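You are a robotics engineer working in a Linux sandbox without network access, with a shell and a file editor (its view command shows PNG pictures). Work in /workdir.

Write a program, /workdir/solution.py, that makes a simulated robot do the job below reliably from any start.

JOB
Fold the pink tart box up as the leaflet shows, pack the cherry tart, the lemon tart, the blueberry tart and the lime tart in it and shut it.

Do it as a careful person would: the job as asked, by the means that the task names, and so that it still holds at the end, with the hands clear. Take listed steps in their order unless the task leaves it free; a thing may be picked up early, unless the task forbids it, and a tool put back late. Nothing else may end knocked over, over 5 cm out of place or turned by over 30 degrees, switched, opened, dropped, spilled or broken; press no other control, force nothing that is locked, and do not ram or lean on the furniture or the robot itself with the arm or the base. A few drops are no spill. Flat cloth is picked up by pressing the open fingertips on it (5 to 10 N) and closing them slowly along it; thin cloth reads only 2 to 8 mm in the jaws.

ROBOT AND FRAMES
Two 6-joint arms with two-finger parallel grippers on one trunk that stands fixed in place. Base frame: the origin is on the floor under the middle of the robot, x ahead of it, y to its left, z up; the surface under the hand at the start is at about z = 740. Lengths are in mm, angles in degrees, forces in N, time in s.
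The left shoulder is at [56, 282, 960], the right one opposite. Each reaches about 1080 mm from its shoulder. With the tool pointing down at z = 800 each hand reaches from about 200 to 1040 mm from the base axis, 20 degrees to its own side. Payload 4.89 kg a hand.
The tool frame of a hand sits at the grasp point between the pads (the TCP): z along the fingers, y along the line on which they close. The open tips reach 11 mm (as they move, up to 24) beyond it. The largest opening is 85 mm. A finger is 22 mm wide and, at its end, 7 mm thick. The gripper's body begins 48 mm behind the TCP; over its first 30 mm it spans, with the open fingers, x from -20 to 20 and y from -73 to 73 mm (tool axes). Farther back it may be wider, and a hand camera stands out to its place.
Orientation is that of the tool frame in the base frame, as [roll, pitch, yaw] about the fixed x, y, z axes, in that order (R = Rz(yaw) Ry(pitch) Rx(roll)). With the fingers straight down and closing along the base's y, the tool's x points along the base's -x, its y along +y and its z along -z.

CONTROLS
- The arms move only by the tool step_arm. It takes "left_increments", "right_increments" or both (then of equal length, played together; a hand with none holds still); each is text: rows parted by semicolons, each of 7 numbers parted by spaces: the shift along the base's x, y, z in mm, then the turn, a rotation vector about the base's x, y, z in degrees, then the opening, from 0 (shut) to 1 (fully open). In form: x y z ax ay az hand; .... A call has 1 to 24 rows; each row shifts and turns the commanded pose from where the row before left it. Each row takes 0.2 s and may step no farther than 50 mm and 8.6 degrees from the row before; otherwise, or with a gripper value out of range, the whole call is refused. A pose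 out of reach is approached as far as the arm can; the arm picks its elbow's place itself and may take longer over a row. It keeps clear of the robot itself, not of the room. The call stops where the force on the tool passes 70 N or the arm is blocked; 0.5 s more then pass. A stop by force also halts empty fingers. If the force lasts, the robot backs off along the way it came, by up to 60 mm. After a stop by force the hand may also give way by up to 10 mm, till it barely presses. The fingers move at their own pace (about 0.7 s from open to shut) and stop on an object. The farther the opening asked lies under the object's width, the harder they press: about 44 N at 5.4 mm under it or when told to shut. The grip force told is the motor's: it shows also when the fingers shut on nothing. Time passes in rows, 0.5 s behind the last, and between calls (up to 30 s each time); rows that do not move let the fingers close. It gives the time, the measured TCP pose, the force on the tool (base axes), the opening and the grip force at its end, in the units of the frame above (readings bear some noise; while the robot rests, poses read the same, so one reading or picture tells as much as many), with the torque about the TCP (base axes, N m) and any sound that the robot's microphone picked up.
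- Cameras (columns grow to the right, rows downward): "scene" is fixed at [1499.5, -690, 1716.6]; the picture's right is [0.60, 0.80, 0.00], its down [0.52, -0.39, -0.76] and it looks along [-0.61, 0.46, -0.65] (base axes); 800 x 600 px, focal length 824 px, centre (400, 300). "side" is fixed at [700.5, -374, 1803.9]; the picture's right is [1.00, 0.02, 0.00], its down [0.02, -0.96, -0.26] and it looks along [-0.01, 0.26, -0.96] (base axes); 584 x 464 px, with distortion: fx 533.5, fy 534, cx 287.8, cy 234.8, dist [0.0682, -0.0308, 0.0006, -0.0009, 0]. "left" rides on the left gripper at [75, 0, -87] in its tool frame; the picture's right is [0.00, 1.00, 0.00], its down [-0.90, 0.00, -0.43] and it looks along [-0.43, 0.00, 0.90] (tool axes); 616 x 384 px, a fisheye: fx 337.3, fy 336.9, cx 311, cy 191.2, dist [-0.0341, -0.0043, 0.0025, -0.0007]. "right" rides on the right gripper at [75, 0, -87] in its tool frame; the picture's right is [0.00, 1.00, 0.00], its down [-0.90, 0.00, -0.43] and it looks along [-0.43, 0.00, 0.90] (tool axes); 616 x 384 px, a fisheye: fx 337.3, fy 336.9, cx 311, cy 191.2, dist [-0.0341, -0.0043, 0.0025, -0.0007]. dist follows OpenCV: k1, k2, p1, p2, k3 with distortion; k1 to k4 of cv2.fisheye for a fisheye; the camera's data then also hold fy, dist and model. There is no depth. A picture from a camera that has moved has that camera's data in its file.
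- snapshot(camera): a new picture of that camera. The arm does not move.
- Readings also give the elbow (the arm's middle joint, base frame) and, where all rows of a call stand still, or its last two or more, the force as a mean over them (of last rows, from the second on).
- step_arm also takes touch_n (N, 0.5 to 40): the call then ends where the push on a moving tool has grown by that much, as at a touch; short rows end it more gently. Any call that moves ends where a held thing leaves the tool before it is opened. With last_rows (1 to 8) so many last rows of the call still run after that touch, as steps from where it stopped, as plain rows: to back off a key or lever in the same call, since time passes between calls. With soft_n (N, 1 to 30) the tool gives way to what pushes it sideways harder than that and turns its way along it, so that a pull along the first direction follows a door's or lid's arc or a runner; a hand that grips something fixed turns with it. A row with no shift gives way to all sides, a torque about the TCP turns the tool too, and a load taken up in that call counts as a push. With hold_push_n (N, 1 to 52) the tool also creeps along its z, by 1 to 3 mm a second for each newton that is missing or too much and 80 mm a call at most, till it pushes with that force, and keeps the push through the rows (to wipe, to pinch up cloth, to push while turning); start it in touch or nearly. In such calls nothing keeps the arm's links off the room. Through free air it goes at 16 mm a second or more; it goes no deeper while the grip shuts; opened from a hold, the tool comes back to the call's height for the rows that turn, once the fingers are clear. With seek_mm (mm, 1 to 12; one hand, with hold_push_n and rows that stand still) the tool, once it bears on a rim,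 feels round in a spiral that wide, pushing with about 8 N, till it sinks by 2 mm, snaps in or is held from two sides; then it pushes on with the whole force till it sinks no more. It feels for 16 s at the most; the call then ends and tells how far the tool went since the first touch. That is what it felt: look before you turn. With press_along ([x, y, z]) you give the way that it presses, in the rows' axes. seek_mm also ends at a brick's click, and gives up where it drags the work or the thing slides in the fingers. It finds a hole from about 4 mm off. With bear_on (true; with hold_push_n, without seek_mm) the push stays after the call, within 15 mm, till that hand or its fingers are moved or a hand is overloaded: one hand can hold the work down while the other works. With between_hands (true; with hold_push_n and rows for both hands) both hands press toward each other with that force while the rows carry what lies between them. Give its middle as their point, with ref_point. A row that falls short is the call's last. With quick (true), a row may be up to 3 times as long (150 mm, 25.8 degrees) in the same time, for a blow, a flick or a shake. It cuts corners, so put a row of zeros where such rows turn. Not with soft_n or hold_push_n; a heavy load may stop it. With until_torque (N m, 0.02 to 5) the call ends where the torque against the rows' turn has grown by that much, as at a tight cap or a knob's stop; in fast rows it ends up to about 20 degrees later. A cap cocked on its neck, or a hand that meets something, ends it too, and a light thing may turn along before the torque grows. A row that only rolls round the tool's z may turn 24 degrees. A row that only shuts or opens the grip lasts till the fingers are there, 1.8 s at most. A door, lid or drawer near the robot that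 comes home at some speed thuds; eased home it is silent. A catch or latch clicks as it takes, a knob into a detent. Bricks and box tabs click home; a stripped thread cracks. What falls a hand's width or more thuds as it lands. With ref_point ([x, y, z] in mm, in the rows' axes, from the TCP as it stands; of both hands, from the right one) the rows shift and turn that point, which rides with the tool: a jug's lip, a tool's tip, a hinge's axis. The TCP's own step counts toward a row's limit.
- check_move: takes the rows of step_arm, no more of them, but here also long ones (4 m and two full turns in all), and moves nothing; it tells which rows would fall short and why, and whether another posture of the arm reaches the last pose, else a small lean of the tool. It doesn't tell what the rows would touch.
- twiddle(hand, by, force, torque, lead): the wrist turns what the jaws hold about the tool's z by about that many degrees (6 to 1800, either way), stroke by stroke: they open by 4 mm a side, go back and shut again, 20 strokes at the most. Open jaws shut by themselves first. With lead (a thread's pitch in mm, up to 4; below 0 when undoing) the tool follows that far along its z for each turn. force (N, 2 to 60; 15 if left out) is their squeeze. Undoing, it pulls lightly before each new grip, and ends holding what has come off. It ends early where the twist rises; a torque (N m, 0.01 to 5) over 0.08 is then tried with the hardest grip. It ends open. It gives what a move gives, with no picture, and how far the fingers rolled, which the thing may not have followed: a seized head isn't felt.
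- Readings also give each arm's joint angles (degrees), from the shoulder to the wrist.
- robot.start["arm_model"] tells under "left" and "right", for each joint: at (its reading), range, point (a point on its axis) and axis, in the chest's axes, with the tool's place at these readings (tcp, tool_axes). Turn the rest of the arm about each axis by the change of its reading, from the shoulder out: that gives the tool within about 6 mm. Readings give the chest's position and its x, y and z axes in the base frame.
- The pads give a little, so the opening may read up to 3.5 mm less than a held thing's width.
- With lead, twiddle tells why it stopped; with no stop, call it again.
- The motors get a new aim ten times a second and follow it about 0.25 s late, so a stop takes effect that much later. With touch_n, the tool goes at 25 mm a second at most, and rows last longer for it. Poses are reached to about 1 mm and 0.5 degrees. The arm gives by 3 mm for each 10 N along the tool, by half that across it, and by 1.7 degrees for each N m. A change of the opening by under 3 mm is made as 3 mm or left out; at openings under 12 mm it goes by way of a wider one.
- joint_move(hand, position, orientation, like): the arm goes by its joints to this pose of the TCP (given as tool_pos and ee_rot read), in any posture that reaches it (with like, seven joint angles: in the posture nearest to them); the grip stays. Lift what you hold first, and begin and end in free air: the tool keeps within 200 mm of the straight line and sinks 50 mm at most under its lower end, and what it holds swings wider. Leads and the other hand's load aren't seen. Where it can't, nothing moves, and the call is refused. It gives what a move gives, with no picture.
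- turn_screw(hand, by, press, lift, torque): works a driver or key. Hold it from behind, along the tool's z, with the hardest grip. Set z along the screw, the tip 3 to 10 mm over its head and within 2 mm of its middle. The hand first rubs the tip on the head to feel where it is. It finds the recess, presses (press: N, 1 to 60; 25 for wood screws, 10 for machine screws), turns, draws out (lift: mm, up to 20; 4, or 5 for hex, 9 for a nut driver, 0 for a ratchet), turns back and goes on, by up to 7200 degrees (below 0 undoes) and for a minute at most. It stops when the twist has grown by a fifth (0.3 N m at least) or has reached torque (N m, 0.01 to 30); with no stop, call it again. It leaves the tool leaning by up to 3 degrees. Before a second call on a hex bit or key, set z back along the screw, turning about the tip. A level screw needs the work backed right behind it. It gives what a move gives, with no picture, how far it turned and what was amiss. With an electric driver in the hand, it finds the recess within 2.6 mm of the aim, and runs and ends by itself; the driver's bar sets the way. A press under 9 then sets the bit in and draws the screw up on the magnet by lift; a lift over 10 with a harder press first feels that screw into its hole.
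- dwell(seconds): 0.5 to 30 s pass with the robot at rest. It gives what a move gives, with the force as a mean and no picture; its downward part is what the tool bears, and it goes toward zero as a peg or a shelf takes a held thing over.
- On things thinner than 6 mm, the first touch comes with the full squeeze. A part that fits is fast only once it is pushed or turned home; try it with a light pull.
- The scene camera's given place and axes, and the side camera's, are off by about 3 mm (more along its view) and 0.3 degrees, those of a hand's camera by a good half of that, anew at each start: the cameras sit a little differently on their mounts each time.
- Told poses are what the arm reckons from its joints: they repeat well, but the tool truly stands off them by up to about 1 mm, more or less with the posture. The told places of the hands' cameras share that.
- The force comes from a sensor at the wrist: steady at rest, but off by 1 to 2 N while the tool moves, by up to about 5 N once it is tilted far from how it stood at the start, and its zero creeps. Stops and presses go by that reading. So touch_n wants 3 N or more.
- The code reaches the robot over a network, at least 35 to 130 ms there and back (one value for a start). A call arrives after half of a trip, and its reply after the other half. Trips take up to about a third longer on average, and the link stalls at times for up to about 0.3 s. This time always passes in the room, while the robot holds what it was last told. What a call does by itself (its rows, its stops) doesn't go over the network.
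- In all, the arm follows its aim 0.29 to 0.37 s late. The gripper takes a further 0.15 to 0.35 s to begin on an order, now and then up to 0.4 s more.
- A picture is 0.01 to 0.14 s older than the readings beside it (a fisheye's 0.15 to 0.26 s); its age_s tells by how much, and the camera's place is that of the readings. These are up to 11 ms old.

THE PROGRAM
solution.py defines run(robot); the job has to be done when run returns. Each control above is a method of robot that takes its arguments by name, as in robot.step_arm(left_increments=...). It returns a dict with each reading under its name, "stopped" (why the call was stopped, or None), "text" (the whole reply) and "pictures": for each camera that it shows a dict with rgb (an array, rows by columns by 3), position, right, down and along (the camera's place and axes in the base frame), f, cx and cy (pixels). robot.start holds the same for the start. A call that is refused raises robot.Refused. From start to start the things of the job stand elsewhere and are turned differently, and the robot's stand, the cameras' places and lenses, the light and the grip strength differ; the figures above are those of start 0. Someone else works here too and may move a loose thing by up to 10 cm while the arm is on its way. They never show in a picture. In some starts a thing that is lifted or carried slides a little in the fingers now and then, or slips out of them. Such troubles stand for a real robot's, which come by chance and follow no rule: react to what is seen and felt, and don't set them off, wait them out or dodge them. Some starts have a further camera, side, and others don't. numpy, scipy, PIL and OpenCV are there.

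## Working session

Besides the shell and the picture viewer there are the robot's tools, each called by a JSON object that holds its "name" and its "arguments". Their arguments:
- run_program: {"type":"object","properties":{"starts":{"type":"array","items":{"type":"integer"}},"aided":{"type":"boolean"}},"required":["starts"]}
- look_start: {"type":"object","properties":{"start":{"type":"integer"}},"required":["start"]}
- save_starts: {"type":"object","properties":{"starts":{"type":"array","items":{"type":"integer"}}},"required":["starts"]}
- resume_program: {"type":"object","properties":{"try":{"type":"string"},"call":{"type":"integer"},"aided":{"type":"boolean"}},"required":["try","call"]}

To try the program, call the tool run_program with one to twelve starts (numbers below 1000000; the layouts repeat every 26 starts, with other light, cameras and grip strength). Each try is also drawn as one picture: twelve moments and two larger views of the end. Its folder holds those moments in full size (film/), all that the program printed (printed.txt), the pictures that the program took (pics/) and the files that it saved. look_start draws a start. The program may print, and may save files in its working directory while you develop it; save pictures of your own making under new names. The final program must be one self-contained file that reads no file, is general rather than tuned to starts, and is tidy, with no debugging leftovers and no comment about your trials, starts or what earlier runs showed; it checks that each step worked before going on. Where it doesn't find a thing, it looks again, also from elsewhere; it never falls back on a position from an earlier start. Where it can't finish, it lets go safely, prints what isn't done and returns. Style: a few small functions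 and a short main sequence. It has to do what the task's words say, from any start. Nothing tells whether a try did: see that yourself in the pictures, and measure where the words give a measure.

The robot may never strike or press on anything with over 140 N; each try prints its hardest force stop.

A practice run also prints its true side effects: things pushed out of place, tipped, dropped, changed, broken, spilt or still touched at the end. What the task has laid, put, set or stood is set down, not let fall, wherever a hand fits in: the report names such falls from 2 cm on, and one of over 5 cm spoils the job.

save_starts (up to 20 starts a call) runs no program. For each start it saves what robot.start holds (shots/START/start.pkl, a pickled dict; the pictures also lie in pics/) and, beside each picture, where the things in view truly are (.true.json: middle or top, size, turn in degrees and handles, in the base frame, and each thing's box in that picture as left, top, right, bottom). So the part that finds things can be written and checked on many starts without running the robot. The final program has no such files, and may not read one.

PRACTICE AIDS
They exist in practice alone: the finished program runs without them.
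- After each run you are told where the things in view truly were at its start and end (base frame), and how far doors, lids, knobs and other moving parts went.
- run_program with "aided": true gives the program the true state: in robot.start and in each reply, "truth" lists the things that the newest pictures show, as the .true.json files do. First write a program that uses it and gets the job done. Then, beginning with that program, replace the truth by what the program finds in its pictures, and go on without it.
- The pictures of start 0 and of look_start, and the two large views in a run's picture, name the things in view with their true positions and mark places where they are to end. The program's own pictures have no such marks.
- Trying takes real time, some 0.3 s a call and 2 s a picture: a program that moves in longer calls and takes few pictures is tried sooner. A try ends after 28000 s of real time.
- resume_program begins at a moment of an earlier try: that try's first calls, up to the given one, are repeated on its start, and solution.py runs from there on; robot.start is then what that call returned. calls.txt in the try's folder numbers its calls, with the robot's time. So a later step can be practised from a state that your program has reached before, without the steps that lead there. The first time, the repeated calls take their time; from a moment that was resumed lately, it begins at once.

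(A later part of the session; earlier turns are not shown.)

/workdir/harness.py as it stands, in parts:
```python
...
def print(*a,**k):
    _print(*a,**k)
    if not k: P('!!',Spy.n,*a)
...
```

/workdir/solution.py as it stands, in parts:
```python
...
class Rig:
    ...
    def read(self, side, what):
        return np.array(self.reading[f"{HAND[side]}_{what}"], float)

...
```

View /workdir/v.png

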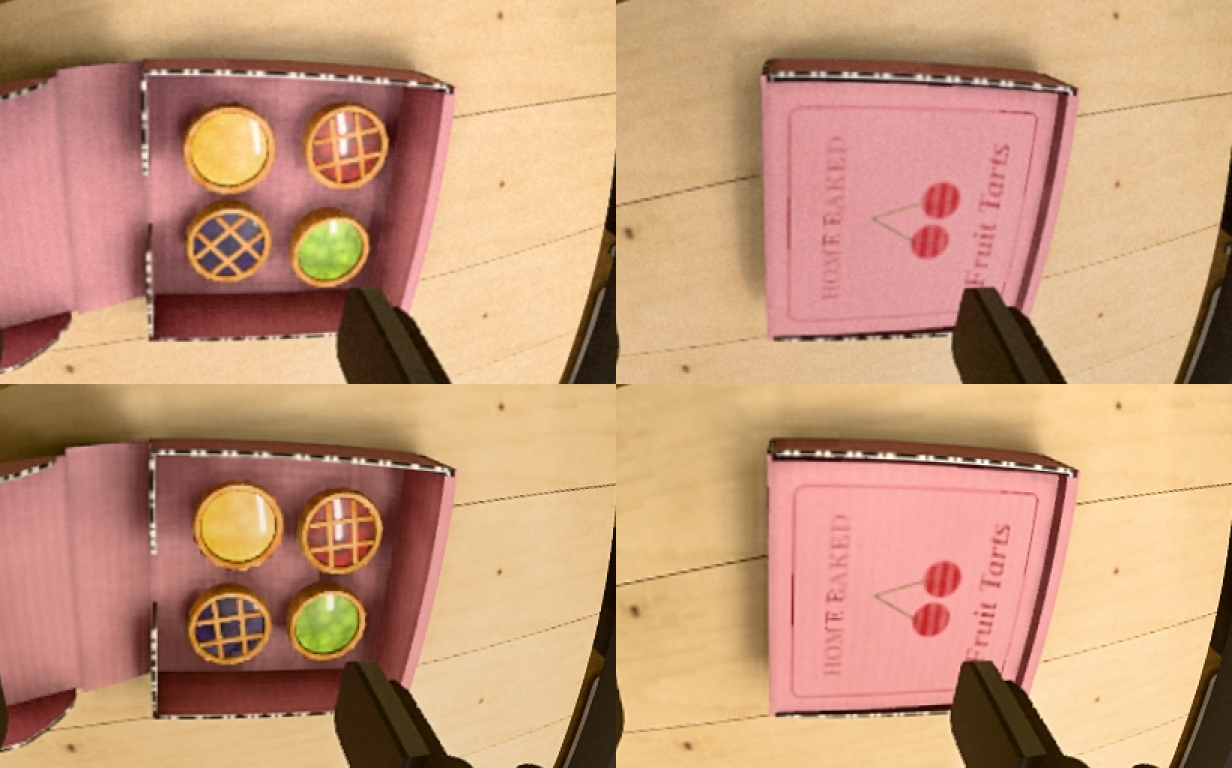

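```bash
cd /workdir && grep -h "== .* fold_front" runs/0[7-9]*/log.txt runs/1*/log.txt 2>/dev/null | grep -o "iw=[0-9]*\|wt=[0-9]*" | sort | uniq -c; cat seq.py; cat runs/115_start371/printed.txt; grep -v "step_arm$\|dwell$\|snapshot$" runs/115_start371/calls.txt
```

```text
      1 iw=48
      1 iw=57
      1 iw=59
      1 iw=86
      6 iw=88
      8 iw=89
     13 iw=90
      2 iw=92
      1 iw=93
      1 iw=97
      1 iw=99
      2 wt=48
      1 wt=49
      1 wt=80
      1 wt=82
      1 wt=86
      2 wt=87
      8 wt=89
     12 wt=90
      5 wt=91
      2 wt=92
      1 wt=93
import sys,numpy as np
L=[l.split() for l in open('runs/%s/calls.txt'%sys.argv[1])]
t=np.array([float(l[1]) for l in L]); dt=np.diff(t,prepend=0)
a,b=int(sys.argv[2]),int(sys.argv[3])
print(' '.join(('[%s]'%l[0] if l[3]=='snapshot' else '%s%.1f'%('' if l[3]=='step_arm' else 'd',x)) for l,x in list(zip(L,dt))[a:b]))
```

```bash
cd /workdir && grep "== .* fold_front" runs/0[7-9]*/log.txt runs/1*/log.txt 2>/dev/null | grep "wt=8[0-7]" | cut -c1-170; for d in $(grep -l "== .* fold_front.*wt=8[0-6]" runs/0[7-9]*/log.txt runs/1*/log.txt); do echo $d; grep "push_foot\|lock_front" $d | tail -6 | cut -c1-170; done; grep -l "lock_front" runs/*/log.txt | tr '\n' ' '
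```

```text
runs/077_start45/log.txt:== 10 fold_front from 219 t=570 fw=89 iw=93 lfe=90 ls=90 rfe=90 rs=89 wt=86
runs/077_start50/log.txt:== 10 fold_front from 247 t=729 fw=89 iw=92 lfe=90 ls=89 rfe=90 rs=89 wt=87
runs/077_start61/log.txt:== 10 fold_front from 266 t=687 fw=90 iw=97 lfe=90 ls=90 rfe=90 rs=90 wt=82
runs/080_start34/log.txt:== 10 fold_front from 243 t=866 H43-53 fw=90 iw=99 lfe=90 ls=89 rfe=90 rs=89 wt=80
runs/081_start50/log.txt:== 10 fold_front from 247 t=627 H51-56 fw=89 iw=92 lbe=79 lfe=90 ls=89 rbe=76 rfe=90 rs=89 wt=87
runs/077_start45/log.txt
263 lock_front r[-69.6 1.4 9.3] w0/24.0 F[2 -0 -0] | 0 -1 -0  fw=90 iw=99 lbe=76 lfe=90 ls=90 rbe=76 rfe=90 rs=89 wt=80 heard: click, click click, click
runs/077_start61/log.txt
311 lock_front r[-70.4 -0.1 9.2] w0/16.2 F[1 1 -1] | -1 1 -0  fw=90 iw=99 lbe=76 lfe=90 ls=90 rbe=80 rfe=90 rs=90 wt=81 heard: click, click click, click
runs/080_start34/log.txt
!! 283 fold_front: INJ lock_front #15 1/2
runs/052_start13/log.txt runs/057_start35/log.txt runs/057_start38/log.txt runs/058_start66/log.txt runs/060_start66/log.txt runs/061_start26/log.txt runs/061_start28/log.txt runs/061_start41/log.txt runs/064_start28/log.txt runs/064_start30/log.txt runs/064_start31/log.txt runs/064_start46/log.txt runs/064_start48/log.txt runs/064_start49/log.txt runs/065_start48/log.txt runs/067_start48/log.txt runs/068_start48/log.txt runs/069_start48/log.txt runs/070_start48/log.txt runs/071_start48/log.txt runs/072_start27/log.txt runs/072_start29/log.txt runs/072_start51/log.txt runs/072_start57/log.txt runs/072_start64/log.txt runs/072_start92/log.txt runs/077_start33/log.txt runs/077_start36/log.txt runs/077_start37/log.txt runs/077_start42/log.txt runs/077_start43/log.txt runs/077_start44/log.txt runs/077_start45/log.txt runs/077_start50/log.txt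 runs/077_start58/log.txt runs/077_start61/log.txt runs/077_start73/log.txt runs/078_start50/log.txt runs/080_start34/log.txt runs/080_start52/log.txt runs/080_start59/log.txt runs/080_start67/log.txt runs/081_start50/log.txt runs/082_start129/log.txt runs/104_start307/log.txt 
```

```bash
cd /workdir && python3 seq.py 115_start363 370 470; echo; python3 seq.py 115_start367 255 330; echo;  python3 seq.py 115_start371 60 440
```

```text
1.1 1.1 2.6 3.1 1.3 3.3 5.6 1.5 2.8 d1.1 [381] 3.5 5.5 1.9 2.4 d1.1 [387] 2.9 1.9 2.7 2.2 4.1 2.7 3.0 2.9 4.5 2.2 4.3 2.5 3.3 5.6 1.5 2.0 d1.1 [405] 2.6 d1.1 [408] 4.4 2.4 6.4 1.0 d1.1 [414] 2.1 1.8 2.0 2.1 4.0 2.7 3.1 2.8 4.5 2.3 4.3 2.4 3.3 5.5 1.3 1.0 2.7 d1.1 [433] 2.7 d1.0 [436] 2.9 d1.1 [439] 4.4 d1.0 [442] 2.3 d1.0 [445] 2.4 1.7 1.7 1.7 2.0 d2.6 1.3 1.2 1.3 2.2 2.3 1.9 1.4 d1.1 [460] 3.5 1.9 d1.0 3.1 1.9 1.2 4.5 d1.1 [469] 3.4

1.5 5.5 2.4 d1.0 [260] 6.6 1.9 d1.1 [264] 3.4 5.5 2.1 2.6 d1.0 [270] 2.8 4.4 2.1 1.9 2.1 2.5 3.1 2.0 5.5 3.3 4.6 1.9 4.3 1.5 2.6 3.7 3.8 1.7 1.1 2.2 3.7 1.7 1.2 3.7 2.5 3.2 4.3 1.3 1.6 1.1 1.1 1.2 1.1 1.1 1.9 1.6 1.1 1.1 2.0 1.5 1.1 1.1 2.6 3.1 1.3 3.5 5.7 1.8 2.9 d1.1 [321] 3.7 5.5 1.9 2.6 d1.0 [327] 3.0 2.0 2.7

3.1 2.3 4.7 3.4 5.6 1.3 2.7 d1.1 [69] 2.9 d1.1 [72] 6.0 2.2 d1.1 3.3 1.9 1.5 4.5 d1.1 [81] 6.6 1.9 d1.1 [85] 6.6 1.9 d1.1 [89] 5.3 d1.1 [92] 2.3 d1.1 [95] 2.1 1.8 1.7 1.8 1.3 d2.6 1.4 1.3 1.4 5.5 3.0 2.3 1.8 1.5 d1.1 [111] 2.0 3.7 d1.1 [115] 2.3 d1.0 [118] 2.0 5.6 1.5 d1.1 [123] 2.6 1.8 1.8 1.7 1.9 d2.6 1.4 1.3 1.4 1.7 1.4 1.3 1.4 2.3 1.8 1.5 d1.1 [141] 2.0 5.6 1.5 d1.1 [146] 2.5 d1.1 [149] 2.1 1.8 1.9 1.4 1.9 1.4 1.4 5.5 5.3 2.4 2.0 1.5 d1.1 [163] 4.4 d1.2 [166] 3.8 2.5 5.9 d1.0 [171] 3.1 2.0 1.9 2.4 4.2 2.7 3.2 2.3 3.8 2.5 5.6 0.9 1.1 2.4 d1.1 [187] 2.8 d1.1 [190] 3.8 2.6 5.5 d1.1 [195] 2.2 2.4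 4.3 2.6 2.9 4.4 2.5 2.6 2.9 2.6 1.3 5.5 1.0 1.2 2.3 d1.1 [212] 2.8 d1.1 [215] 3.4 5.6 2.3 2.5 d1.1 [221] 3.1 2.4 4.3 2.6 2.9 4.4 2.5 2.6 2.9 1.4 2.7 5.7 0.9 6.5 2.3 d1.1 [238] 6.7 2.0 d1.1 [242] 3.4 5.6 1.7 2.6 d1.1 [248] 3.0 4.4 2.2 1.8 2.2 3.1 2.0 5.5 3.4 4.7 1.9 4.4 1.5 2.6 3.7 3.7 1.8 1.1 2.2 3.7 1.8 1.1 3.8 2.5 3.2 4.3 1.4 1.5 1.2 1.1 1.1 1.2 1.2 1.9 1.5 1.2 1.2 1.9 1.6 1.1 1.2 1.1 2.0 1.7 1.1 1.2 1.1 1.1 2.6 1.5 1.2 1.2 1.1 1.1 1.2 2.6 3.1 1.4 3.4 5.6 1.3 3.0 d1.1 [312] 3.0 d1.1 [315] 5.8 2.2 d1.1 3.1 1.8 1.3 4.6 d1.0 [324] 3.5 5.6 1.8 2.5 d1.1 [330] 3.1 1.9 2.8 2.6 4.3 2.7 4.4 2.8 3.1 3.0 4.5 2.3 4.4 2.5 3.5 5.6 1.3 2.2 d1.1 [350] 2.8 d1.1 [353] 4.4 2.5 6.5 0.9 d1.1 [359] 2.1 1.9 2.5 2.1 4.2 2.8 3.1 2.9 4.6 2.4 4.3 2.6 3.4 5.6 1.1 1.2 2.7 d1.1 [378] 2.8 d1.1 [381] 3.6 5.6 1.9 2.5 d1.2 [387] 3.1 4.4 1.9 2.1 4.4 2.7 3.2 1.4 2.9 4.1 3.5 5.6 1.5 3.0 d1.1 [403] 2.8 d1.1 [406] 3.6 5.6 1.3 2.6 d1.1 [412] 2.2 4.7 6.2 5.6 3.5 5.5 1.0 4.3 d1.1 [422] 2.7 d1.1 [425] 2.8 d1.1 [428] 4.7 d1.1 [431] 2.6 d1.1 [434] 1.5 1.8 1.7 1.8 2.0 d2.6
```

```bash
cd /workdir && cmp solution.py final_v7.py && python3 - <<'EOF'
import ast,re,collections,tokenize,io
s=open('solution.py').read(); t=ast.parse(s)
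loads=collections.Counter(n.id for n in ast.walk(t) if isinstance(n,ast.Name) and isinstance(n.ctx,ast.Load))
attrs=collections.Counter(n.attr for n in ast.walk(t) if isinstance(n,ast.Attribute))
for n in ast.walk(t):
    if isinstance(n,(ast.FunctionDef,ast.ClassDef)) and not loads[n.name] and not attrs[n.name]: print('unused def',n.name)
    if isinstance(n,(ast.Import,ast.ImportFrom)):
        for a in n.names:
            if not loads[a.asname or a.name]: print('unused import',a.name)
    if isinstance(n,ast.FunctionDef):
        l={m.id for m in ast.walk(n) if isinstance(m,ast.Name) and isinstance(m.ctx,ast.Load)}
        st={m.id for m in ast.walk(n) if isinstance(m,ast.Name) and isinstance(m.ctx,ast.Store)}|{a.arg for a in n.args.args}
        if st-l-{'_'}: print('unused local',n.name,st-l-{'_'})
for n in t.body:
    if isinstance(n,ast.Assign):
        for m in ast.walk(n):
            if isinstance(m,ast.Name) and isinstance(m.ctx,ast.Store) and not loads[m.id]: print('unused global',m.id)
print('longest functions',sorted(((n.end_lineno-n.lineno+1,n.name) for n in ast.walk(t) if isinstance(n,ast.FunctionDef)),reverse=True)[:5])
EOF
grep -n "open(\|truth\|pickle\|print(\|imwrite\|sleep" solution.py; grep -n -i "trial\|debug\|start [0-9]\|layout\|todo" solution.py
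```

```text
unused def run
unused def __init__
unused def __init__
longest functions [(33, 'move'), (30, 'shut'), (25, 'arm_shape'), (24, 'hover_over'), (22, 'crease')]
1347:            print(f"{step.__name__}: {why}")
1360:        print("Not done:", step.__name__.replace("_", " "), *(HAND.get(which, which) for which in arguments[:1]))
```

{"name": "run_program", "arguments": {"starts": [390,391,392,395,399,402,406,407,408,409,412,413]}}

```text
start 390: the program ran to its end; ended at 1299 s after 579 calls; force stops 0; side effects: none; picture: runs/116_start390/film.png
truly, at the start (base frame, mm): pink tart box middle [637.0, 1.0, 741.0], turned -105.0 degrees; cherry tart middle [314.0, -185.0, 750.0], turned 106.0 degrees; pink tart box inside top [639.0, 0.0, 743.0], turned -105.0 degrees; lemon tart middle [431.0, -176.0, 750.0], turned -176.0 degrees; blueberry tart middle [1084.0, 146.0, 750.0], turned -41.0 degrees; lime tart middle [950.0, 133.0, 750.0], turned 46.0 degrees; pink tart box right back ear middle [717.0, -131.0, 741.0], turned to 0.0 degrees (shut 90.0, open 0.0); box leaflet middle [665.0, 276.0, 873.0], turned -2.0 degrees; pink tart box right lid wing middle [827.0, -150.0, 741.0], turned to 0.0 degrees (shut 90.0, open 0.0); pink tart box right side middle [609.0, -103.0, 741.0], turned to -0.0 degrees (shut 90.0, open 0.0); pink tart box left front ear middle [556.0, 133.0, 741.0], turned to -0.0 degrees (shut 90.0, open 0.0); pink tart box back wall middle [745.0, -28.0, 741.0], turned to -0.0 degrees (shut 90.0, open 0.0); pink tart box wall top middle [501.0, 37.0, 741.0], turned to -0.0 degrees (shut 90.0, open 0.0); pink tart box inner wall middle [473.0, 45.0, 741.0], turned to -0.0 degrees (shut 90.0, open 0.0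); pink tart box front wall middle [529.0, 30.0, 741.0], turned to -0.0 degrees (shut 90.0, open 0.0); pink tart box left side middle [665.0, 104.0, 741.0], turned to -0.0 degrees (shut 90.0, open 0.0)
truly, at the end (base frame, mm): pink tart box middle [530.0, -74.0, 741.0], turned -98.0 degrees; cherry tart middle [495.0, -101.0, 753.0], turned -168.0 degrees; pink tart box inside top [532.0, -75.0, 743.0], turned -98.0 degrees; lemon tart middle [561.0, -113.0, 753.0], turned 109.0 degrees; blueberry tart middle [569.0, -44.0, 753.0], turned -34.0 degrees; lime tart middle [503.0, -38.0, 753.0], turned -45.0 degrees
truly, parts that move: pink tart box right back ear turns from 90 (shut) to 0 (open) degrees: 0 at the start, -22.5 to 172 on the way, 89.6 at the end; pink tart box right lid wing turns from 90 (shut) to 0 (open) degrees: 0 at the start, 0 to 172 on the way, 91 at the end; pink tart box right side turns from 90 (shut) to 0 (open) degrees: -0 at the start, -0 to 145.1 on the way, 89.5 at the end; pink tart box left front ear turns from 90 (shut) to 0 (open) degrees: -0 at the start, -18.1 to 147.5 on the way, 89.6 at the end; pink tart box back wall turns from 90 (shut) to 0 (open) degrees: -0 at the start, -2.1 to 90.5 on the way, 90 at the end; pink tart box wall top turns from 90 (shut) to 0 (open) degrees: -0 at the start, -0 to 96.8 on the way, 90 at the end; pink tart box inner wall turns from 90 (shut) to 0 (open) degrees: -0 at the start, -0 to 109.2 on the way, 89.2 at the end; pink tart box front wall turns from 90 (shut) to 0 (open) degrees: -0 at the start, -0 to 94.7 on the way, 89.4 at the end

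start 391: the program ran to its end; ended at 1107 s after 492 calls; force stops 0; side effects: none; picture: runs/116_start391/film.png
truly, at the start (base frame, mm): pink tart box middle [567.0, -3.0, 741.0], turned -97.0 degrees; cherry tart middle [314.0, 158.0, 750.0], turned 75.0 degrees; pink tart box inside top [568.0, -4.0, 743.0], turned -97.0 degrees; lemon tart middle [271.0, -53.0, 750.0], turned 168.0 degrees; blueberry tart middle [968.0, 156.0, 750.0], turned -60.0 degrees; lime tart middle [1049.0, -115.0, 750.0], turned -170.0 degrees; box leaflet middle [695.0, 262.0, 873.0], turned -4.0 degrees; pink tart box right back ear middle [664.0, -124.0, 741.0], turned to 0.0 degrees (shut 90.0, open 0.0); pink tart box right side middle [553.0, -110.0, 741.0], turned to -0.0 degrees (shut 90.0, open 0.0); pink tart box right lid wing middle [775.0, -128.0, 741.0], turned to 0.0 degrees (shut 90.0, open 0.0); pink tart box back wall middle [678.0, -18.0, 741.0], turned to -0.0 degrees (shut 90.0, open 0.0); pink tart box left side middle [580.0, 103.0, 741.0], turned to -0.0 degrees (shut 90.0, open 0.0); pink tart box right front ear middle [442.0, -95.0, 741.0], turned to -0.0 degrees (shut 90.0, open 0.0); pink tart box left back ear middle [691.0, 89.0, 741.0], turned to 0.0 degrees (shut 90.0, open 0.0); pink tart box lid middle [784.0, -31.0, 741.0], turned to 0.0 degrees (shut 90.0, open 0.0); pink tart box left front ear middle [469.0, 117.0, 741.0], turned to -0.0 degrees (shut 90.0, open 0.0)
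truly, at the end (base frame, mm): pink tart box middle [519.0, -84.0, 741.0], turned -99.0 degrees; cherry tart middle [485.0, -111.0, 753.0], turned 48.0 degrees; pink tart box inside top [521.0, -84.0, 743.0], turned -99.0 degrees; lemon tart middle [551.0, -122.0, 753.0], turned 55.0 degrees; blueberry tart middle [559.0, -55.0, 753.0], turned -127.0 degrees; lime tart middle [496.0, -47.0, 753.0], turned 113.0 degrees
truly, parts that move: pink tart box right back ear turns from 90 (shut) to 0 (open) degrees: 0 at the start, -18.3 to 172 on the way, 89.6 at the end; pink tart box right side turns from 90 (shut) to 0 (open) degrees: -0 at the start, -0 to 143.4 on the way, 89.5 at the end; pink tart box right lid wing turns from 90 (shut) to 0 (open) degrees: 0 at the start, 0 to 172 on the way, 91.1 at the end; pink tart box back wall turns from 90 (shut) to 0 (open) degrees: -0 at the start, -3.2 to 90.5 on the way, 89.9 at the end; pink tart box left side turns from 90 (shut) to 0 (open) degrees: -0 at the start, -0 to 142.9 on the way, 89.5 at the end; pink tart box right front ear turns from 90 (shut) to 0 (open) degrees: -0 at the start, -18.3 to 147.3 on the way, 89.6 at the end; pink tart box left back ear turns from 90 (shut) to 0 (open) degrees: 0 at the start, -17 to 172 on the way, 90.2 at the end; pink tart box lid turns from 90 (shut) to 0 (open) degrees: 0 at the start, -1.1 to 92.4 on the way, 92.4 at the end

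start 392: the program ran to its end; ended at 1223 s after 557 calls; force stops 0; side effects: none; picture: runs/116_start392/film.png
truly, at the start (base frame, mm): pink tart box middle [592.0, 70.0, 741.0], turned -107.0 degrees; cherry tart middle [319.0, -51.0, 750.0], turned -27.0 degrees; pink tart box inside top [593.0, 69.0, 743.0], turned -107.0 degrees; lemon tart middle [337.0, 148.0, 750.0], turned 166.0 degrees; blueberry tart middle [1049.0, 67.0, 750.0], turned 10.0 degrees; lime tart middle [956.0, -97.0, 750.0], turned 76.0 degrees; box leaflet middle [717.0, 309.0, 873.0], turned -5.0 degrees; pink tart box left side middle [623.0, 172.0, 741.0], turned to -0.0 degrees (shut 90.0, open 0.0); pink tart box left front ear middle [516.0, 206.0, 741.0], turned to -0.0 degrees (shut 90.0, open 0.0); pink tart box left back ear middle [730.0, 139.0, 741.0], turned to 0.0 degrees (shut 90.0, open 0.0); pink tart box right side middle [560.0, -32.0, 741.0], turned to -0.0 degrees (shut 90.0, open 0.0); pink tart box front wall middle [484.0, 103.0, 741.0], turned to -0.0 degrees (shut 90.0, open 0.0); pink tart box right back ear middle [666.0, -65.0, 741.0], turned to 0.0 degrees (shut 90.0, open 0.0); pink tart box wall top middle [457.0, 112.0, 741.0], turned to -0.0 degrees (shut 90.0, open 0.0); pink tart box right front ear middle [452.0, 1.0, 741.0], turned to -0.0 degrees (shut 90.0, open 0.0); pink tart box inner wall middle [430.0, 120.0, 741.0], turned to -0.0 degrees (shut 90.0, open 0.0)
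truly, at the end (base frame, mm): pink tart box middle [524.0, -64.0, 741.0], turned -99.0 degrees; cherry tart middle [489.0, -91.0, 753.0], turned -40.0 degrees; pink tart box inside top [525.0, -64.0, 743.0], turned -99.0 degrees; lemon tart middle [555.0, -102.0, 753.0], turned 49.0 degrees; blueberry tart middle [565.0, -36.0, 753.0], turned 23.0 degrees; lime tart middle [498.0, -25.0, 753.0], turned 1.0 degrees
truly, parts that move: pink tart box left side turns from 90 (shut) to 0 (open) degrees: -0 at the start, -0 to 143.1 on the way, 89.5 at the end; pink tart box left front ear turns from 90 (shut) to 0 (open) degrees: -0 at the start, -17.7 to 151.7 on the way, 89.6 at the end; pink tart box left back ear turns from 90 (shut) to 0 (open) degrees: 0 at the start, -17.6 to 172 on the way, 90.4 at the end; pink tart box right side turns from 90 (shut) to 0 (open) degrees: -0 at the start, -0 to 143.7 on the way, 89.5 at the end; pink tart box front wall turns from 90 (shut) to 0 (open) degrees: -0 at the start, -0 to 94.6 on the way, 89.4 at the end; pink tart box right back ear turns from 90 (shut) to 0 (open) degrees: 0 at the start, -18.8 to 172 on the way, 89.6 at the end; pink tart box wall top turns from 90 (shut) to 0 (open) degrees: -0 at the start, -0 to 98.5 on the way, 91.2 at the end; pink tart box right front ear turns from 90 (shut) to 0 (open) degrees: -0 at the start, -18.9 to 147.9 on the way, 89.6 at the end

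start 395: the program ran to its end; ended at 1307 s after 573 calls; force stops 0; side effects: none; picture: runs/116_start395/film.png
truly, at the start (base frame, mm): pink tart box middle [701.0, 146.0, 741.0], turned -68.0 degrees; cherry tart middle [384.0, 10.0, 750.0], turned 21.0 degrees; pink tart box inside top [702.0, 146.0, 743.0], turned -68.0 degrees; lemon tart middle [301.0, 205.0, 750.0], turned -130.0 degrees; blueberry tart middle [994.0, -18.0, 750.0], turned 160.0 degrees; lime tart middle [1085.0, 153.0, 750.0], turned 54.0 degrees; box leaflet middle [605.0, 405.0, 873.0], turned 2.0 degrees; pink tart box right front ear middle [637.0, 4.0, 741.0], turned to -0.0 degrees (shut 90.0, open 0.0); pink tart box inner wall middle [543.0, 82.0, 741.0], turned to -0.0 degrees (shut 90.0, open 0.0); pink tart box wall top middle [570.0, 93.0, 741.0], turned to -0.0 degrees (shut 90.0, open 0.0); pink tart box left side middle [661.0, 245.0, 741.0], turned to -0.0 degrees (shut 90.0, open 0.0); pink tart box front wall middle [597.0, 104.0, 741.0], turned to -0.0 degrees (shut 90.0, open 0.0); pink tart box left back ear middle [764.0, 287.0, 741.0], turned to 0.0 degrees (shut 90.0, open 0.0); pink tart box right side middle [741.0, 46.0, 741.0], turned to -0.0 degrees (shut 90.0, open 0.0); pink tart box left front ear middle [556.0, 203.0, 741.0], turned to -0.0 degrees (shut 90.0, open 0.0); pink tart box back wall middle [805.0, 188.0, 741.0], turned to -0.0 degrees (shut 90.0, open 0.0)
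truly, at the end (base frame, mm): pink tart box middle [516.0, -1.0, 741.0], turned -94.0 degrees; cherry tart middle [486.0, -30.0, 753.0], turned 0.0 degrees; pink tart box inside top [518.0, -1.0, 743.0], turned -94.0 degrees; lemon tart middle [553.0, -38.0, 753.0], turned 114.0 degrees; blueberry tart middle [554.0, 31.0, 753.0], turned 177.0 degrees; lime tart middle [489.0, 36.0, 753.0], turned -38.0 degrees; box leaflet middle [603.0, 427.0, 873.0], turned 1.0 degrees
truly, parts that move: pink tart box right front ear turns from 90 (shut) to 0 (open) degrees: -0 at the start, -17 to 147.5 on the way, 89.6 at the end; pink tart box inner wall turns from 90 (shut) to 0 (open) degrees: -0 at the start, -0 to 109 on the way, 88.3 at the end; pink tart box wall top turns from 90 (shut) to 0 (open) degrees: -0 at the start, -0 to 98.3 on the way, 90.9 at the end; pink tart box left side turns from 90 (shut) to 0 (open) degrees: -0 at the start, -0 to 143.4 on the way, 89.5 at the end; pink tart box front wall turns from 90 (shut) to 0 (open) degrees: -0 at the start, -0 to 95 on the way, 89.4 at the end; pink tart box left back ear turns from 90 (shut) to 0 (open) degrees: 0 at the start, -18.3 to 172 on the way, 90 at the end; pink tart box right side turns from 90 (shut) to 0 (open) degrees: -0 at the start, -0 to 142.9 on the way, 89.5 at the end; pink tart box left front ear turns from 90 (shut) to 0 (open) degrees: -0 at the start, -18.4 to 147.8 on the way, 89.6 at the end

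start 399: the program ran to its end; ended at 1241 s after 567 calls; force stops 0; side effects: none; picture: runs/116_start399/film.png
truly, at the start (base frame, mm): pink tart box middle [734.0, -64.0, 741.0], turned 80.0 degrees; cherry tart middle [329.0, -234.0, 750.0], turned 66.0 degrees; pink tart box inside top [733.0, -64.0, 743.0], turned 80.0 degrees; lemon tart middle [322.0, -42.0, 750.0], turned 95.0 degrees; blueberry tart middle [988.0, -97.0, 750.0], turned -119.0 degrees; lime tart middle [962.0, 112.0, 750.0], turned -120.0 degrees; box leaflet middle [603.0, 204.0, 873.0], turned -8.0 degrees; pink tart box right lid wing middle [533.0, 72.0, 741.0], turned to 0.0 degrees (shut 90.0, open 0.0); pink tart box right back ear middle [644.0, 61.0, 741.0], turned to 0.0 degrees (shut 90.0, open 0.0); pink tart box lid middle [519.0, -24.0, 741.0], turned to 0.0 degrees (shut 90.0, open 0.0); pink tart box lid flap middle [418.0, -6.0, 741.0], turned to 0.0 degrees (shut 90.0, open 0.0); pink tart box left side middle [715.0, -170.0, 741.0], turned to -0.0 degrees (shut 90.0, open 0.0); pink tart box back wall middle [624.0, -44.0, 741.0], turned to -0.0 degrees (shut 90.0, open 0.0); pink tart box left front ear middle [825.0, -190.0, 741.0], turned to -0.0 degrees (shut 90.0, open 0.0); pink tart box right side middle [754.0, 41.0, 741.0], turned to -0.0 degrees (shut 90.0, open 0.0); pink tart box left back ear middle [605.0, -149.0, 741.0], turned to 0.0 degrees (shut 90.0, open 0.0)
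truly, at the end (base frame, mm): pink tart box middle [505.0, -133.0, 741.0], turned -106.0 degrees; cherry tart middle [466.0, -155.0, 753.0], turned 57.0 degrees; pink tart box inside top [506.0, -134.0, 743.0], turned -106.0 degrees; lemon tart middle [528.0, -175.0, 753.0], turned -20.0 degrees; blueberry tart middle [547.0, -111.0, 753.0], turned -151.0 degrees; lime tart middle [484.0, -92.0, 753.0], turned 136.0 degrees
truly, parts that move: pink tart box right lid wing turns from 90 (shut) to 0 (open) degrees: 0 at the start, 0 to 172 on the way, 90.9 at the end; pink tart box right back ear turns from 90 (shut) to 0 (open) degrees: 0 at the start, -20.3 to 172 on the way, 89.7 at the end; pink tart box lid turns from 90 (shut) to 0 (open) degrees: 0 at the start, -0.8 to 92.3 on the way, 92.3 at the end; pink tart box lid flap turns from 90 (shut) to 0 (open) degrees: 0 at the start, 0 to 109.6 on the way, 87.9 at the end; pink tart box left side turns from 90 (shut) to 0 (open) degrees: -0 at the start, -0 to 142.5 on the way, 89.5 at the end; pink tart box back wall turns from 90 (shut) to 0 (open) degrees: -0 at the start, -2.2 to 90.5 on the way, 90.1 at the end; pink tart box left front ear turns from 90 (shut) to 0 (open) degrees: -0 at the start, -16.1 to 149.9 on the way, 89.6 at the end; pink tart box right side turns from 90 (shut) to 0 (open) degrees: -0 at the start, -0 to 144.3 on the way, 89.5 at the end

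start 402: the program ran to its end; ended at 1099 s after 493 calls; force stops 0; side effects: none; picture: runs/116_start402/film.png
truly, at the start (base frame, mm): pink tart box middle [592.0, -145.0, 741.0], turned -92.0 degrees; cherry tart middle [254.0, -73.0, 750.0], turned 0.0 degrees; pink tart box inside top [594.0, -145.0, 743.0], turned -92.0 degrees; lemon tart middle [301.0, -208.0, 750.0], turned 0.0 degrees; blueberry tart middle [1047.0, -236.0, 750.0], turned -126.0 degrees; lime tart middle [952.0, 84.0, 750.0], turned 70.0 degrees; box leaflet middle [547.0, 144.0, 873.0], turned 10.0 degrees; pink tart box left side middle [595.0, -38.0, 741.0], turned to -0.0 degrees (shut 90.0, open 0.0); pink tart box left front ear middle [483.0, -35.0, 741.0], turned to -0.0 degrees (shut 90.0, open 0.0); pink tart box left back ear middle [707.0, -42.0, 741.0], turned to 0.0 degrees (shut 90.0, open 0.0); pink tart box right side middle [588.0, -252.0, 741.0], turned to -0.0 degrees (shut 90.0, open 0.0); pink tart box right front ear middle [476.0, -248.0, 741.0], turned to -0.0 degrees (shut 90.0, open 0.0); pink tart box front wall middle [480.0, -142.0, 741.0], turned to -0.0 degrees (shut 90.0, open 0.0); pink tart box wall top middle [451.0, -141.0, 741.0], turned to -0.0 degrees (shut 90.0, open 0.0); pink tart box right back ear middle [700.0, -256.0, 741.0], turned to 0.0 degrees (shut 90.0, open 0.0); pink tart box inner wall middle [422.0, -140.0, 741.0], turned to -0.0 degrees (shut 90.0, open 0.0)
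truly, at the end (base frame, mm): pink tart box middle [515.0, -195.0, 741.0], turned -99.0 degrees; cherry tart middle [479.0, -225.0, 753.0], turned -23.0 degrees; pink tart box inside top [517.0, -195.0, 743.0], turned -99.0 degrees; lemon tart middle [546.0, -234.0, 753.0], turned -99.0 degrees; blueberry tart middle [555.0, -169.0, 753.0], turned -37.0 degrees; lime tart middle [488.0, -158.0, 753.0], turned -41.0 degrees; pink tart box right side middle [502.0, -276.0, 767.0], turned to 89.5 degrees (shut 90.0, open 0.0); pink tart box right lid wing middle [505.0, -272.0, 769.0], turned to 90.4 degrees (shut 90.0, open 0.0)
truly, parts that move: pink tart box left side turns from 90 (shut) to 0 (open) degrees: -0 at the start, -0 to 143.3 on the way, 89.5 at the end; pink tart box left front ear turns from 90 (shut) to 0 (open) degrees: -0 at the start, -18.1 to 146.9 on the way, 89.6 at the end; pink tart box left back ear turns from 90 (shut) to 0 (open) degrees: 0 at the start, -18.1 to 172 on the way, 89.8 at the end; pink tart box right side turns from 90 (shut) to 0 (open) degrees: -0 at the start, -0 to 143.4 on the way, 89.5 at the end; pink tart box right front ear turns from 90 (shut) to 0 (open) degrees: -0 at the start, -18.4 to 149.1 on the way, 89.6 at the end; pink tart box front wall turns from 90 (shut) to 0 (open) degrees: -0 at the start, -0 to 92.4 on the way, 89.4 at the end; pink tart box wall top turns from 90 (shut) to 0 (open) degrees: -0 at the start, -0 to 98.6 on the way, 90.2 at the end; pink tart box right back ear turns from 90 (shut) to 0 (open) degrees: 0 at the start, -18.4 to 172 on the way, 89.6 at the end

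start 406: the program ran to its end; ended at 1191 s after 553 calls; force stops 0; side effects: none; picture: runs/116_start406/film.png
truly, at the start (base frame, mm): pink tart box middle [542.0, 23.0, 741.0], turned -92.0 degrees; cherry tart middle [274.0, -183.0, 750.0], turned 72.0 degrees; pink tart box inside top [544.0, 23.0, 743.0], turned -92.0 degrees; lemon tart middle [259.0, 40.0, 750.0], turned 89.0 degrees; blueberry tart middle [1059.0, -69.0, 750.0], turned 75.0 degrees; lime tart middle [948.0, -146.0, 750.0], turned 134.0 degrees; box leaflet middle [752.0, 242.0, 873.0], turned -5.0 degrees; pink tart box left back ear middle [658.0, 125.0, 741.0], turned to 0.0 degrees (shut 90.0, open 0.0); pink tart box left side middle [546.0, 130.0, 741.0], turned to -0.0 degrees (shut 90.0, open 0.0); pink tart box left lid wing middle [768.0, 111.0, 741.0], turned to 0.0 degrees (shut 90.0, open 0.0); pink tart box back wall middle [654.0, 19.0, 741.0], turned to -0.0 degrees (shut 90.0, open 0.0); pink tart box left front ear middle [434.0, 134.0, 741.0], turned to -0.0 degrees (shut 90.0, open 0.0); pink tart box right back ear middle [650.0, -88.0, 741.0], turned to 0.0 degrees (shut 90.0, open 0.0); pink tart box right lid wing middle [761.0, -83.0, 741.0], turned to 0.0 degrees (shut 90.0, open 0.0); pink tart box lid middle [761.0, 14.0, 741.0], turned to 0.0 degrees (shut 90.0, open 0.0); pink tart box right side middle [538.0, -84.0, 741.0], turned to -0.0 degrees (shut 90.0, open 0.0)
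truly, at the end (base frame, mm): pink tart box middle [520.0, -88.0, 741.0], turned -98.0 degrees; cherry tart middle [485.0, -113.0, 753.0], turned 67.0 degrees; pink tart box inside top [522.0, -88.0, 743.0], turned -98.0 degrees; lemon tart middle [550.0, -125.0, 753.0], turned -30.0 degrees; blueberry tart middle [559.0, -59.0, 753.0], turned 52.0 degrees; lime tart middle [493.0, -51.0, 753.0], turned 62.0 degrees
truly, parts that move: pink tart box left back ear turns from 90 (shut) to 0 (open) degrees: 0 at the start, -17.2 to 172 on the way, 89.6 at the end; pink tart box left side turns from 90 (shut) to 0 (open) degrees: -0 at the start, -0 to 143 on the way, 89.5 at the end; pink tart box left lid wing turns from 90 (shut) to 0 (open) degrees: 0 at the start, 0 to 172 on the way, 92.6 at the end; pink tart box back wall turns from 90 (shut) to 0 (open) degrees: -0 at the start, -2.4 to 90.5 on the way, 89.9 at the end; pink tart box left front ear turns from 90 (shut) to 0 (open) degrees: -0 at the start, -17.3 to 149.7 on the way, 89.6 at the end; pink tart box right back ear turns from 90 (shut) to 0 (open) degrees: 0 at the start, -17.5 to 172 on the way, 89.7 at the end; pink tart box right lid wing turns from 90 (shut) to 0 (open) degrees: 0 at the start, 0 to 172 on the way, 90.6 at the end; pink tart box lid turns from 90 (shut) to 0 (open) degrees: 0 at the start, -1 to 92.5 on the way, 92.5 at the end
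pack: there is no tart in the jaws

start 407: the program ran to its end; ended at 1161 s after 543 calls; force stops 0; side effects: none; picture: runs/116_start407/film.png
truly, at the start (base frame, mm): pink tart box middle [648.0, -109.0, 741.0], turned -113.0 degrees; cherry tart middle [361.0, -126.0, 750.0], turned 40.0 degrees; pink tart box inside top [650.0, -109.0, 743.0], turned -113.0 degrees; lemon tart middle [355.0, 141.0, 750.0], turned -151.0 degrees; blueberry tart middle [897.0, 71.0, 750.0], turned -13.0 degrees; lime tart middle [990.0, 62.0, 750.0], turned -47.0 degrees; box leaflet middle [704.0, 239.0, 873.0], turned 3.0 degrees; pink tart box left front ear middle [586.0, 34.0, 741.0], turned to -0.0 degrees (shut 90.0, open 0.0); pink tart box right side middle [607.0, -207.0, 741.0], turned to -0.0 degrees (shut 90.0, open 0.0); pink tart box right back ear middle [710.0, -250.0, 741.0], turned to 0.0 degrees (shut 90.0, open 0.0); pink tart box right front ear middle [503.0, -164.0, 741.0], turned to -0.0 degrees (shut 90.0, open 0.0); pink tart box left side middle [690.0, -10.0, 741.0], turned to -0.0 degrees (shut 90.0, open 0.0); pink tart box back wall middle [752.0, -152.0, 741.0], turned to -0.0 degrees (shut 90.0, open 0.0); pink tart box right lid wing middle [816.0, -284.0, 741.0], turned to 0.0 degrees (shut 90.0, open 0.0); pink tart box inner wall middle [492.0, -43.0, 741.0], turned to -0.0 degrees (shut 90.0, open 0.0); pink tart box wall top middle [518.0, -54.0, 741.0], turned to -0.0 degrees (shut 90.0, open 0.0)
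truly, at the end (base frame, mm): pink tart box middle [508.0, -118.0, 741.0], turned -99.0 degrees; cherry tart middle [474.0, -143.0, 753.0], turned 58.0 degrees; pink tart box inside top [510.0, -118.0, 743.0], turned -99.0 degrees; lemon tart middle [538.0, -157.0, 753.0], turned 54.0 degrees; blueberry tart middle [549.0, -90.0, 753.0], turned -9.0 degrees; lime tart middle [483.0, -80.0, 753.0], turned -141.0 degrees
truly, parts that move: pink tart box left front ear turns from 90 (shut) to 0 (open) degrees: -0 at the start, -18.1 to 146.6 on the way, 89.6 at the end; pink tart box right side turns from 90 (shut) to 0 (open) degrees: -0 at the start, -0 to 143.7 on the way, 89.5 at the end; pink tart box right back ear turns from 90 (shut) to 0 (open) degrees: 0 at the start, -18.9 to 172 on the way, 89.8 at the end; pink tart box right front ear turns from 90 (shut) to 0 (open) degrees: -0 at the start, -18.9 to 148.5 on the way, 89.6 at the end; pink tart box left side turns from 90 (shut) to 0 (open) degrees: -0 at the start, -0 to 143.3 on the way, 89.5 at the end; pink tart box back wall turns from 90 (shut) to 0 (open) degrees: -0 at the start, -1.6 to 90.5 on the way, 90.2 at the end; pink tart box right lid wing turns from 90 (shut) to 0 (open) degrees: 0 at the start, 0 to 172 on the way, 90.6 at the end; pink tart box inner wall turns from 90 (shut) to 0 (open) degrees: -0 at the start, -0 to 108.7 on the way, 89.7 at the end
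pack: there is no tart in the jaws

start 408: the program ran to its end; ended at 1246 s after 560 calls; force stops 0; side effects: none; picture: runs/116_start408/film.png
truly, at the start (base frame, mm): pink tart box middle [552.0, -30.0, 741.0], turned -122.0 degrees; cherry tart middle [317.0, -94.0, 750.0], turned 152.0 degrees; pink tart box inside top [554.0, -31.0, 743.0], turned -122.0 degrees; lemon tart middle [351.0, 139.0, 750.0], turned 69.0 degrees; blueberry tart middle [999.0, -181.0, 750.0], turned -117.0 degrees; lime tart middle [954.0, 142.0, 750.0], turned -121.0 degrees; box leaflet middle [659.0, 272.0, 873.0], turned 0.0 degrees; pink tart box left front ear middle [513.0, 120.0, 741.0], turned to -0.0 degrees (shut 90.0, open 0.0); pink tart box left side middle [608.0, 62.0, 741.0], turned to -0.0 degrees (shut 90.0, open 0.0); pink tart box wall top middle [432.0, 44.0, 741.0], turned to -0.0 degrees (shut 90.0, open 0.0); pink tart box inner wall middle [408.0, 59.0, 741.0], turned to -0.0 degrees (shut 90.0, open 0.0); pink tart box front wall middle [457.0, 29.0, 741.0], turned to -0.0 degrees (shut 90.0, open 0.0); pink tart box right lid wing middle [691.0, -229.0, 741.0], turned to 0.0 degrees (shut 90.0, open 0.0); pink tart box right back ear middle [591.0, -179.0, 741.0], turned to 0.0 degrees (shut 90.0, open 0.0); pink tart box left back ear middle [704.0, 3.0, 741.0], turned to 0.0 degrees (shut 90.0, open 0.0); pink tart box lid middle [739.0, -145.0, 741.0], turned to 0.0 degrees (shut 90.0, open 0.0)
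truly, at the end (base frame, mm): pink tart box middle [524.0, -92.0, 741.0], turned -99.0 degrees; cherry tart middle [490.0, -119.0, 753.0], turned 138.0 degrees; pink tart box inside top [525.0, -92.0, 743.0], turned -99.0 degrees; lemon tart middle [553.0, -132.0, 753.0], turned -46.0 degrees; blueberry tart middle [562.0, -69.0, 753.0], turned -90.0 degrees; lime tart middle [498.0, -55.0, 753.0], turned 156.0 degrees
truly, parts that move: pink tart box left front ear turns from 90 (shut) to 0 (open) degrees: -0 at the start, -19.9 to 149.9 on the way, 89.6 at the end; pink tart box left side turns from 90 (shut) to 0 (open) degrees: -0 at the start, -0 to 144.1 on the way, 89.5 at the end; pink tart box wall top turns from 90 (shut) to 0 (open) degrees: -0 at the start, -0 to 98.6 on the way, 91.7 at the end; pink tart box inner wall turns from 90 (shut) to 0 (open) degrees: -0 at the start, -0 to 109 on the way, 87.5 at the end; pink tart box front wall turns from 90 (shut) to 0 (open) degrees: -0 at the start, -0 to 94.7 on the way, 89.5 at the end; pink tart box right lid wing turns from 90 (shut) to 0 (open) degrees: 0 at the start, 0 to 172 on the way, 90.2 at the end; pink tart box right back ear turns from 90 (shut) to 0 (open) degrees: 0 at the start, -19.5 to 172 on the way, 89.6 at the end; pink tart box left back ear turns from 90 (shut) to 0 (open) degrees: 0 at the start, -19.8 to 172 on the way, 89.9 at the end

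start 409: the program ran to its end; ended at 1167 s after 521 calls; force stops 0; side effects: none; picture: runs/116_start409/film.png
truly, at the start (base frame, mm): pink tart box middle [539.0, -69.0, 741.0], turned -104.0 degrees; cherry tart middle [360.0, -238.0, 750.0], turned 133.0 degrees; pink tart box inside top [541.0, -70.0, 743.0], turned -104.0 degrees; lemon tart middle [251.0, -189.0, 750.0], turned 20.0 degrees; blueberry tart middle [958.0, -54.0, 750.0], turned -150.0 degrees; lime tart middle [925.0, -161.0, 750.0], turned -106.0 degrees; box leaflet middle [664.0, 219.0, 873.0], turned 2.0 degrees; pink tart box left side middle [566.0, 35.0, 741.0], turned to -0.0 degrees (shut 90.0, open 0.0); pink tart box left front ear middle [457.0, 62.0, 741.0], turned to -0.0 degrees (shut 90.0, open 0.0); pink tart box right back ear middle [621.0, -200.0, 741.0], turned to 0.0 degrees (shut 90.0, open 0.0); pink tart box right lid wing middle [731.0, -218.0, 741.0], turned to 0.0 degrees (shut 90.0, open 0.0); pink tart box left back ear middle [674.0, 7.0, 741.0], turned to 0.0 degrees (shut 90.0, open 0.0); pink tart box front wall middle [431.0, -42.0, 741.0], turned to -0.0 degrees (shut 90.0, open 0.0); pink tart box wall top middle [403.0, -34.0, 741.0], turned to -0.0 degrees (shut 90.0, open 0.0); pink tart box back wall middle [648.0, -97.0, 741.0], turned to -0.0 degrees (shut 90.0, open 0.0); pink tart box inner wall middle [375.0, -27.0, 741.0], turned to -0.0 degrees (shut 90.0, open 0.0)
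truly, at the end (base frame, mm): pink tart box middle [509.0, -135.0, 741.0], turned -102.0 degrees; cherry tart middle [474.0, -160.0, 753.0], turned 132.0 degrees; pink tart box inside top [511.0, -135.0, 743.0], turned -102.0 degrees; lemon tart middle [536.0, -176.0, 753.0], turned -91.0 degrees; blueberry tart middle [549.0, -111.0, 753.0], turned -141.0 degrees; lime tart middle [485.0, -97.0, 753.0], turned 162.0 degrees
truly, parts that move: pink tart box left side turns from 90 (shut) to 0 (open) degrees: -0 at the start, -0 to 142.6 on the way, 89.5 at the end; pink tart box left front ear turns from 90 (shut) to 0 (open) degrees: -0 at the start, -16.5 to 150.8 on the way, 89.6 at the end; pink tart box right back ear turns from 90 (shut) to 0 (open) degrees: 0 at the start, -21.4 to 172 on the way, 89.6 at the end; pink tart box right lid wing turns from 90 (shut) to 0 (open) degrees: 0 at the start, 0 to 172 on the way, 90.4 at the end; pink tart box left back ear turns from 90 (shut) to 0 (open) degrees: 0 at the start, -16.5 to 172 on the way, 89.7 at the end; pink tart box front wall turns from 90 (shut) to 0 (open) degrees: -0 at the start, -0 to 92.2 on the way, 89.4 at the end; pink tart box wall top turns from 90 (shut) to 0 (open) degrees: -0 at the start, -0 to 97.6 on the way, 89.5 at the end; pink tart box back wall turns from 90 (shut) to 0 (open) degrees: -0 at the start, -1.8 to 90.5 on the way, 89.9 at the end

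start 412: the program ran to its end; ended at 1209 s after 515 calls; force stops 0; side effects: none; picture: runs/116_start412/film.png
truly, at the start (base frame, mm): pink tart box middle [652.0, -121.0, 741.0], turned 115.0 degrees; cherry tart middle [263.0, -224.0, 750.0], turned 120.0 degrees; pink tart box inside top [650.0, -121.0, 743.0], turned 115.0 degrees; lemon tart middle [366.0, 91.0, 750.0], turned 16.0 degrees; blueberry tart middle [929.0, -237.0, 750.0], turned -158.0 degrees; lime tart middle [1058.0, -125.0, 750.0], turned 85.0 degrees; box leaflet middle [692.0, 169.0, 873.0], turned 2.0 degrees; pink tart box right front ear middle [709.0, 24.0, 741.0], turned to -0.0 degrees (shut 90.0, open 0.0); pink tart box right side middle [607.0, -23.0, 741.0], turned to -0.0 degrees (shut 90.0, open 0.0); pink tart box left back ear middle [595.0, -264.0, 741.0], turned to 0.0 degrees (shut 90.0, open 0.0); pink tart box front wall middle [754.0, -74.0, 741.0], turned to -0.0 degrees (shut 90.0, open 0.0); pink tart box wall top middle [780.0, -62.0, 741.0], turned to -0.0 degrees (shut 90.0, open 0.0); pink tart box left lid wing middle [490.0, -301.0, 741.0], turned to 0.0 degrees (shut 90.0, open 0.0); pink tart box right back ear middle [505.0, -70.0, 741.0], turned to 0.0 degrees (shut 90.0, open 0.0); pink tart box inner wall middle [806.0, -50.0, 741.0], turned to -0.0 degrees (shut 90.0, open 0.0); pink tart box left side middle [696.0, -218.0, 741.0], turned to -0.0 degrees (shut 90.0, open 0.0)
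truly, at the end (base frame, mm): pink tart box middle [507.0, -188.0, 741.0], turned -106.0 degrees; cherry tart middle [467.0, -213.0, 753.0], turned 107.0 degrees; pink tart box inside top [509.0, -189.0, 743.0], turned -106.0 degrees; lemon tart middle [531.0, -231.0, 753.0], turned -121.0 degrees; blueberry tart middle [549.0, -168.0, 753.0], turned -126.0 degrees; lime tart middle [487.0, -149.0, 753.0], turned 6.0 degrees; pink tart box right side middle [484.0, -267.0, 767.0], turned to 89.5 degrees (shut 90.0, open 0.0); pink tart box right lid wing middle [488.0, -263.0, 769.0], turned to 89.8 degrees (shut 90.0, open 0.0)
truly, parts that move: pink tart box right front ear turns from 90 (shut) to 0 (open) degrees: -0 at the start, -21.5 to 152.7 on the way, 89.6 at the end; pink tart box right side turns from 90 (shut) to 0 (open) degrees: -0 at the start, -0 to 144.7 on the way, 89.5 at the end; pink tart box left back ear turns from 90 (shut) to 0 (open) degrees: 0 at the start, -17 to 172 on the way, 89.6 at the end; pink tart box front wall turns from 90 (shut) to 0 (open) degrees: -0 at the start, -0.3 to 93.6 on the way, 89.4 at the end; pink tart box wall top turns from 90 (shut) to 0 (open) degrees: -0 at the start, -0 to 98.7 on the way, 92.2 at the end; pink tart box left lid wing turns from 90 (shut) to 0 (open) degrees: 0 at the start, 0 to 172 on the way, 93.1 at the end; pink tart box right back ear turns from 90 (shut) to 0 (open) degrees: 0 at the start, -21.5 to 172 on the way, 89.6 at the end; pink tart box inner wall turns from 90 (shut) to 0 (open) degrees: -0 at the start, -0 to 108.5 on the way, 87 at the end

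start 413: the program ran to its end; ended at 1174 s after 542 calls; force stops 0; side effects: none; picture: runs/116_start413/film.png
truly, at the start (base frame, mm): pink tart box middle [632.0, -36.0, 741.0], turned -83.0 degrees; cherry tart middle [339.0, -24.0, 750.0], turned -106.0 degrees; pink tart box inside top [634.0, -36.0, 743.0], turned -83.0 degrees; lemon tart middle [390.0, 102.0, 750.0], turned 46.0 degrees; blueberry tart middle [1038.0, -113.0, 750.0], turned -86.0 degrees; lime tart middle [1039.0, 38.0, 750.0], turned 141.0 degrees; box leaflet middle [613.0, 294.0, 873.0], turned -4.0 degrees; pink tart box right front ear middle [534.0, -156.0, 741.0], turned to -0.0 degrees (shut 90.0, open 0.0); pink tart box right side middle [645.0, -143.0, 741.0], turned to -0.0 degrees (shut 90.0, open 0.0); pink tart box right back ear middle [756.0, -129.0, 741.0], turned to 0.0 degrees (shut 90.0, open 0.0); pink tart box front wall middle [521.0, -50.0, 741.0], turned to -0.0 degrees (shut 90.0, open 0.0); pink tart box left back ear middle [730.0, 83.0, 741.0], turned to 0.0 degrees (shut 90.0, open 0.0); pink tart box wall top middle [492.0, -54.0, 741.0], turned to -0.0 degrees (shut 90.0, open 0.0); pink tart box left side middle [619.0, 70.0, 741.0], turned to -0.0 degrees (shut 90.0, open 0.0); pink tart box inner wall middle [464.0, -57.0, 741.0], turned to -0.0 degrees (shut 90.0, open 0.0); pink tart box left lid wing middle [841.0, 87.0, 741.0], turned to 0.0 degrees (shut 90.0, open 0.0)
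truly, at the end (base frame, mm): pink tart box middle [527.0, -69.0, 741.0], turned -98.0 degrees; cherry tart middle [493.0, -97.0, 753.0], turned -102.0 degrees; pink tart box inside top [529.0, -70.0, 743.0], turned -98.0 degrees; lemon tart middle [559.0, -107.0, 753.0], turned -63.0 degrees; blueberry tart middle [568.0, -41.0, 753.0], turned -71.0 degrees; lime tart middle [501.0, -32.0, 753.0], turned 91.0 degrees; box leaflet middle [613.0, 294.0, 873.0], turned -4.0 degrees
truly, parts that move: pink tart box right front ear turns from 90 (shut) to 0 (open) degrees: -0 at the start, -17.9 to 148.2 on the way, 89.6 at the end; pink tart box right side turns from 90 (shut) to 0 (open) degrees: -0 at the start, -0 to 143.3 on the way, 89.5 at the end; pink tart box right back ear turns from 90 (shut) to 0 (open) degrees: 0 at the start, -17.9 to 172 on the way, 89.7 at the end; pink tart box front wall turns from 90 (shut) to 0 (open) degrees: -0 at the start, -0 to 93.7 on the way, 89.4 at the end; pink tart box left back ear turns from 90 (shut) to 0 (open) degrees: 0 at the start, -17.5 to 172 on the way, 89.7 at the end; pink tart box wall top turns from 90 (shut) to 0 (open) degrees: -0 at the start, -0 to 98 on the way, 91.1 at the end; pink tart box left side turns from 90 (shut) to 0 (open) degrees: -0 at the start, -0 to 143.2 on the way, 89.5 at the end; pink tart box inner wall turns from 90 (shut) to 0 (open) degrees: -0 at the start, -0 to 108.6 on the way, 88.1 at the end
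```

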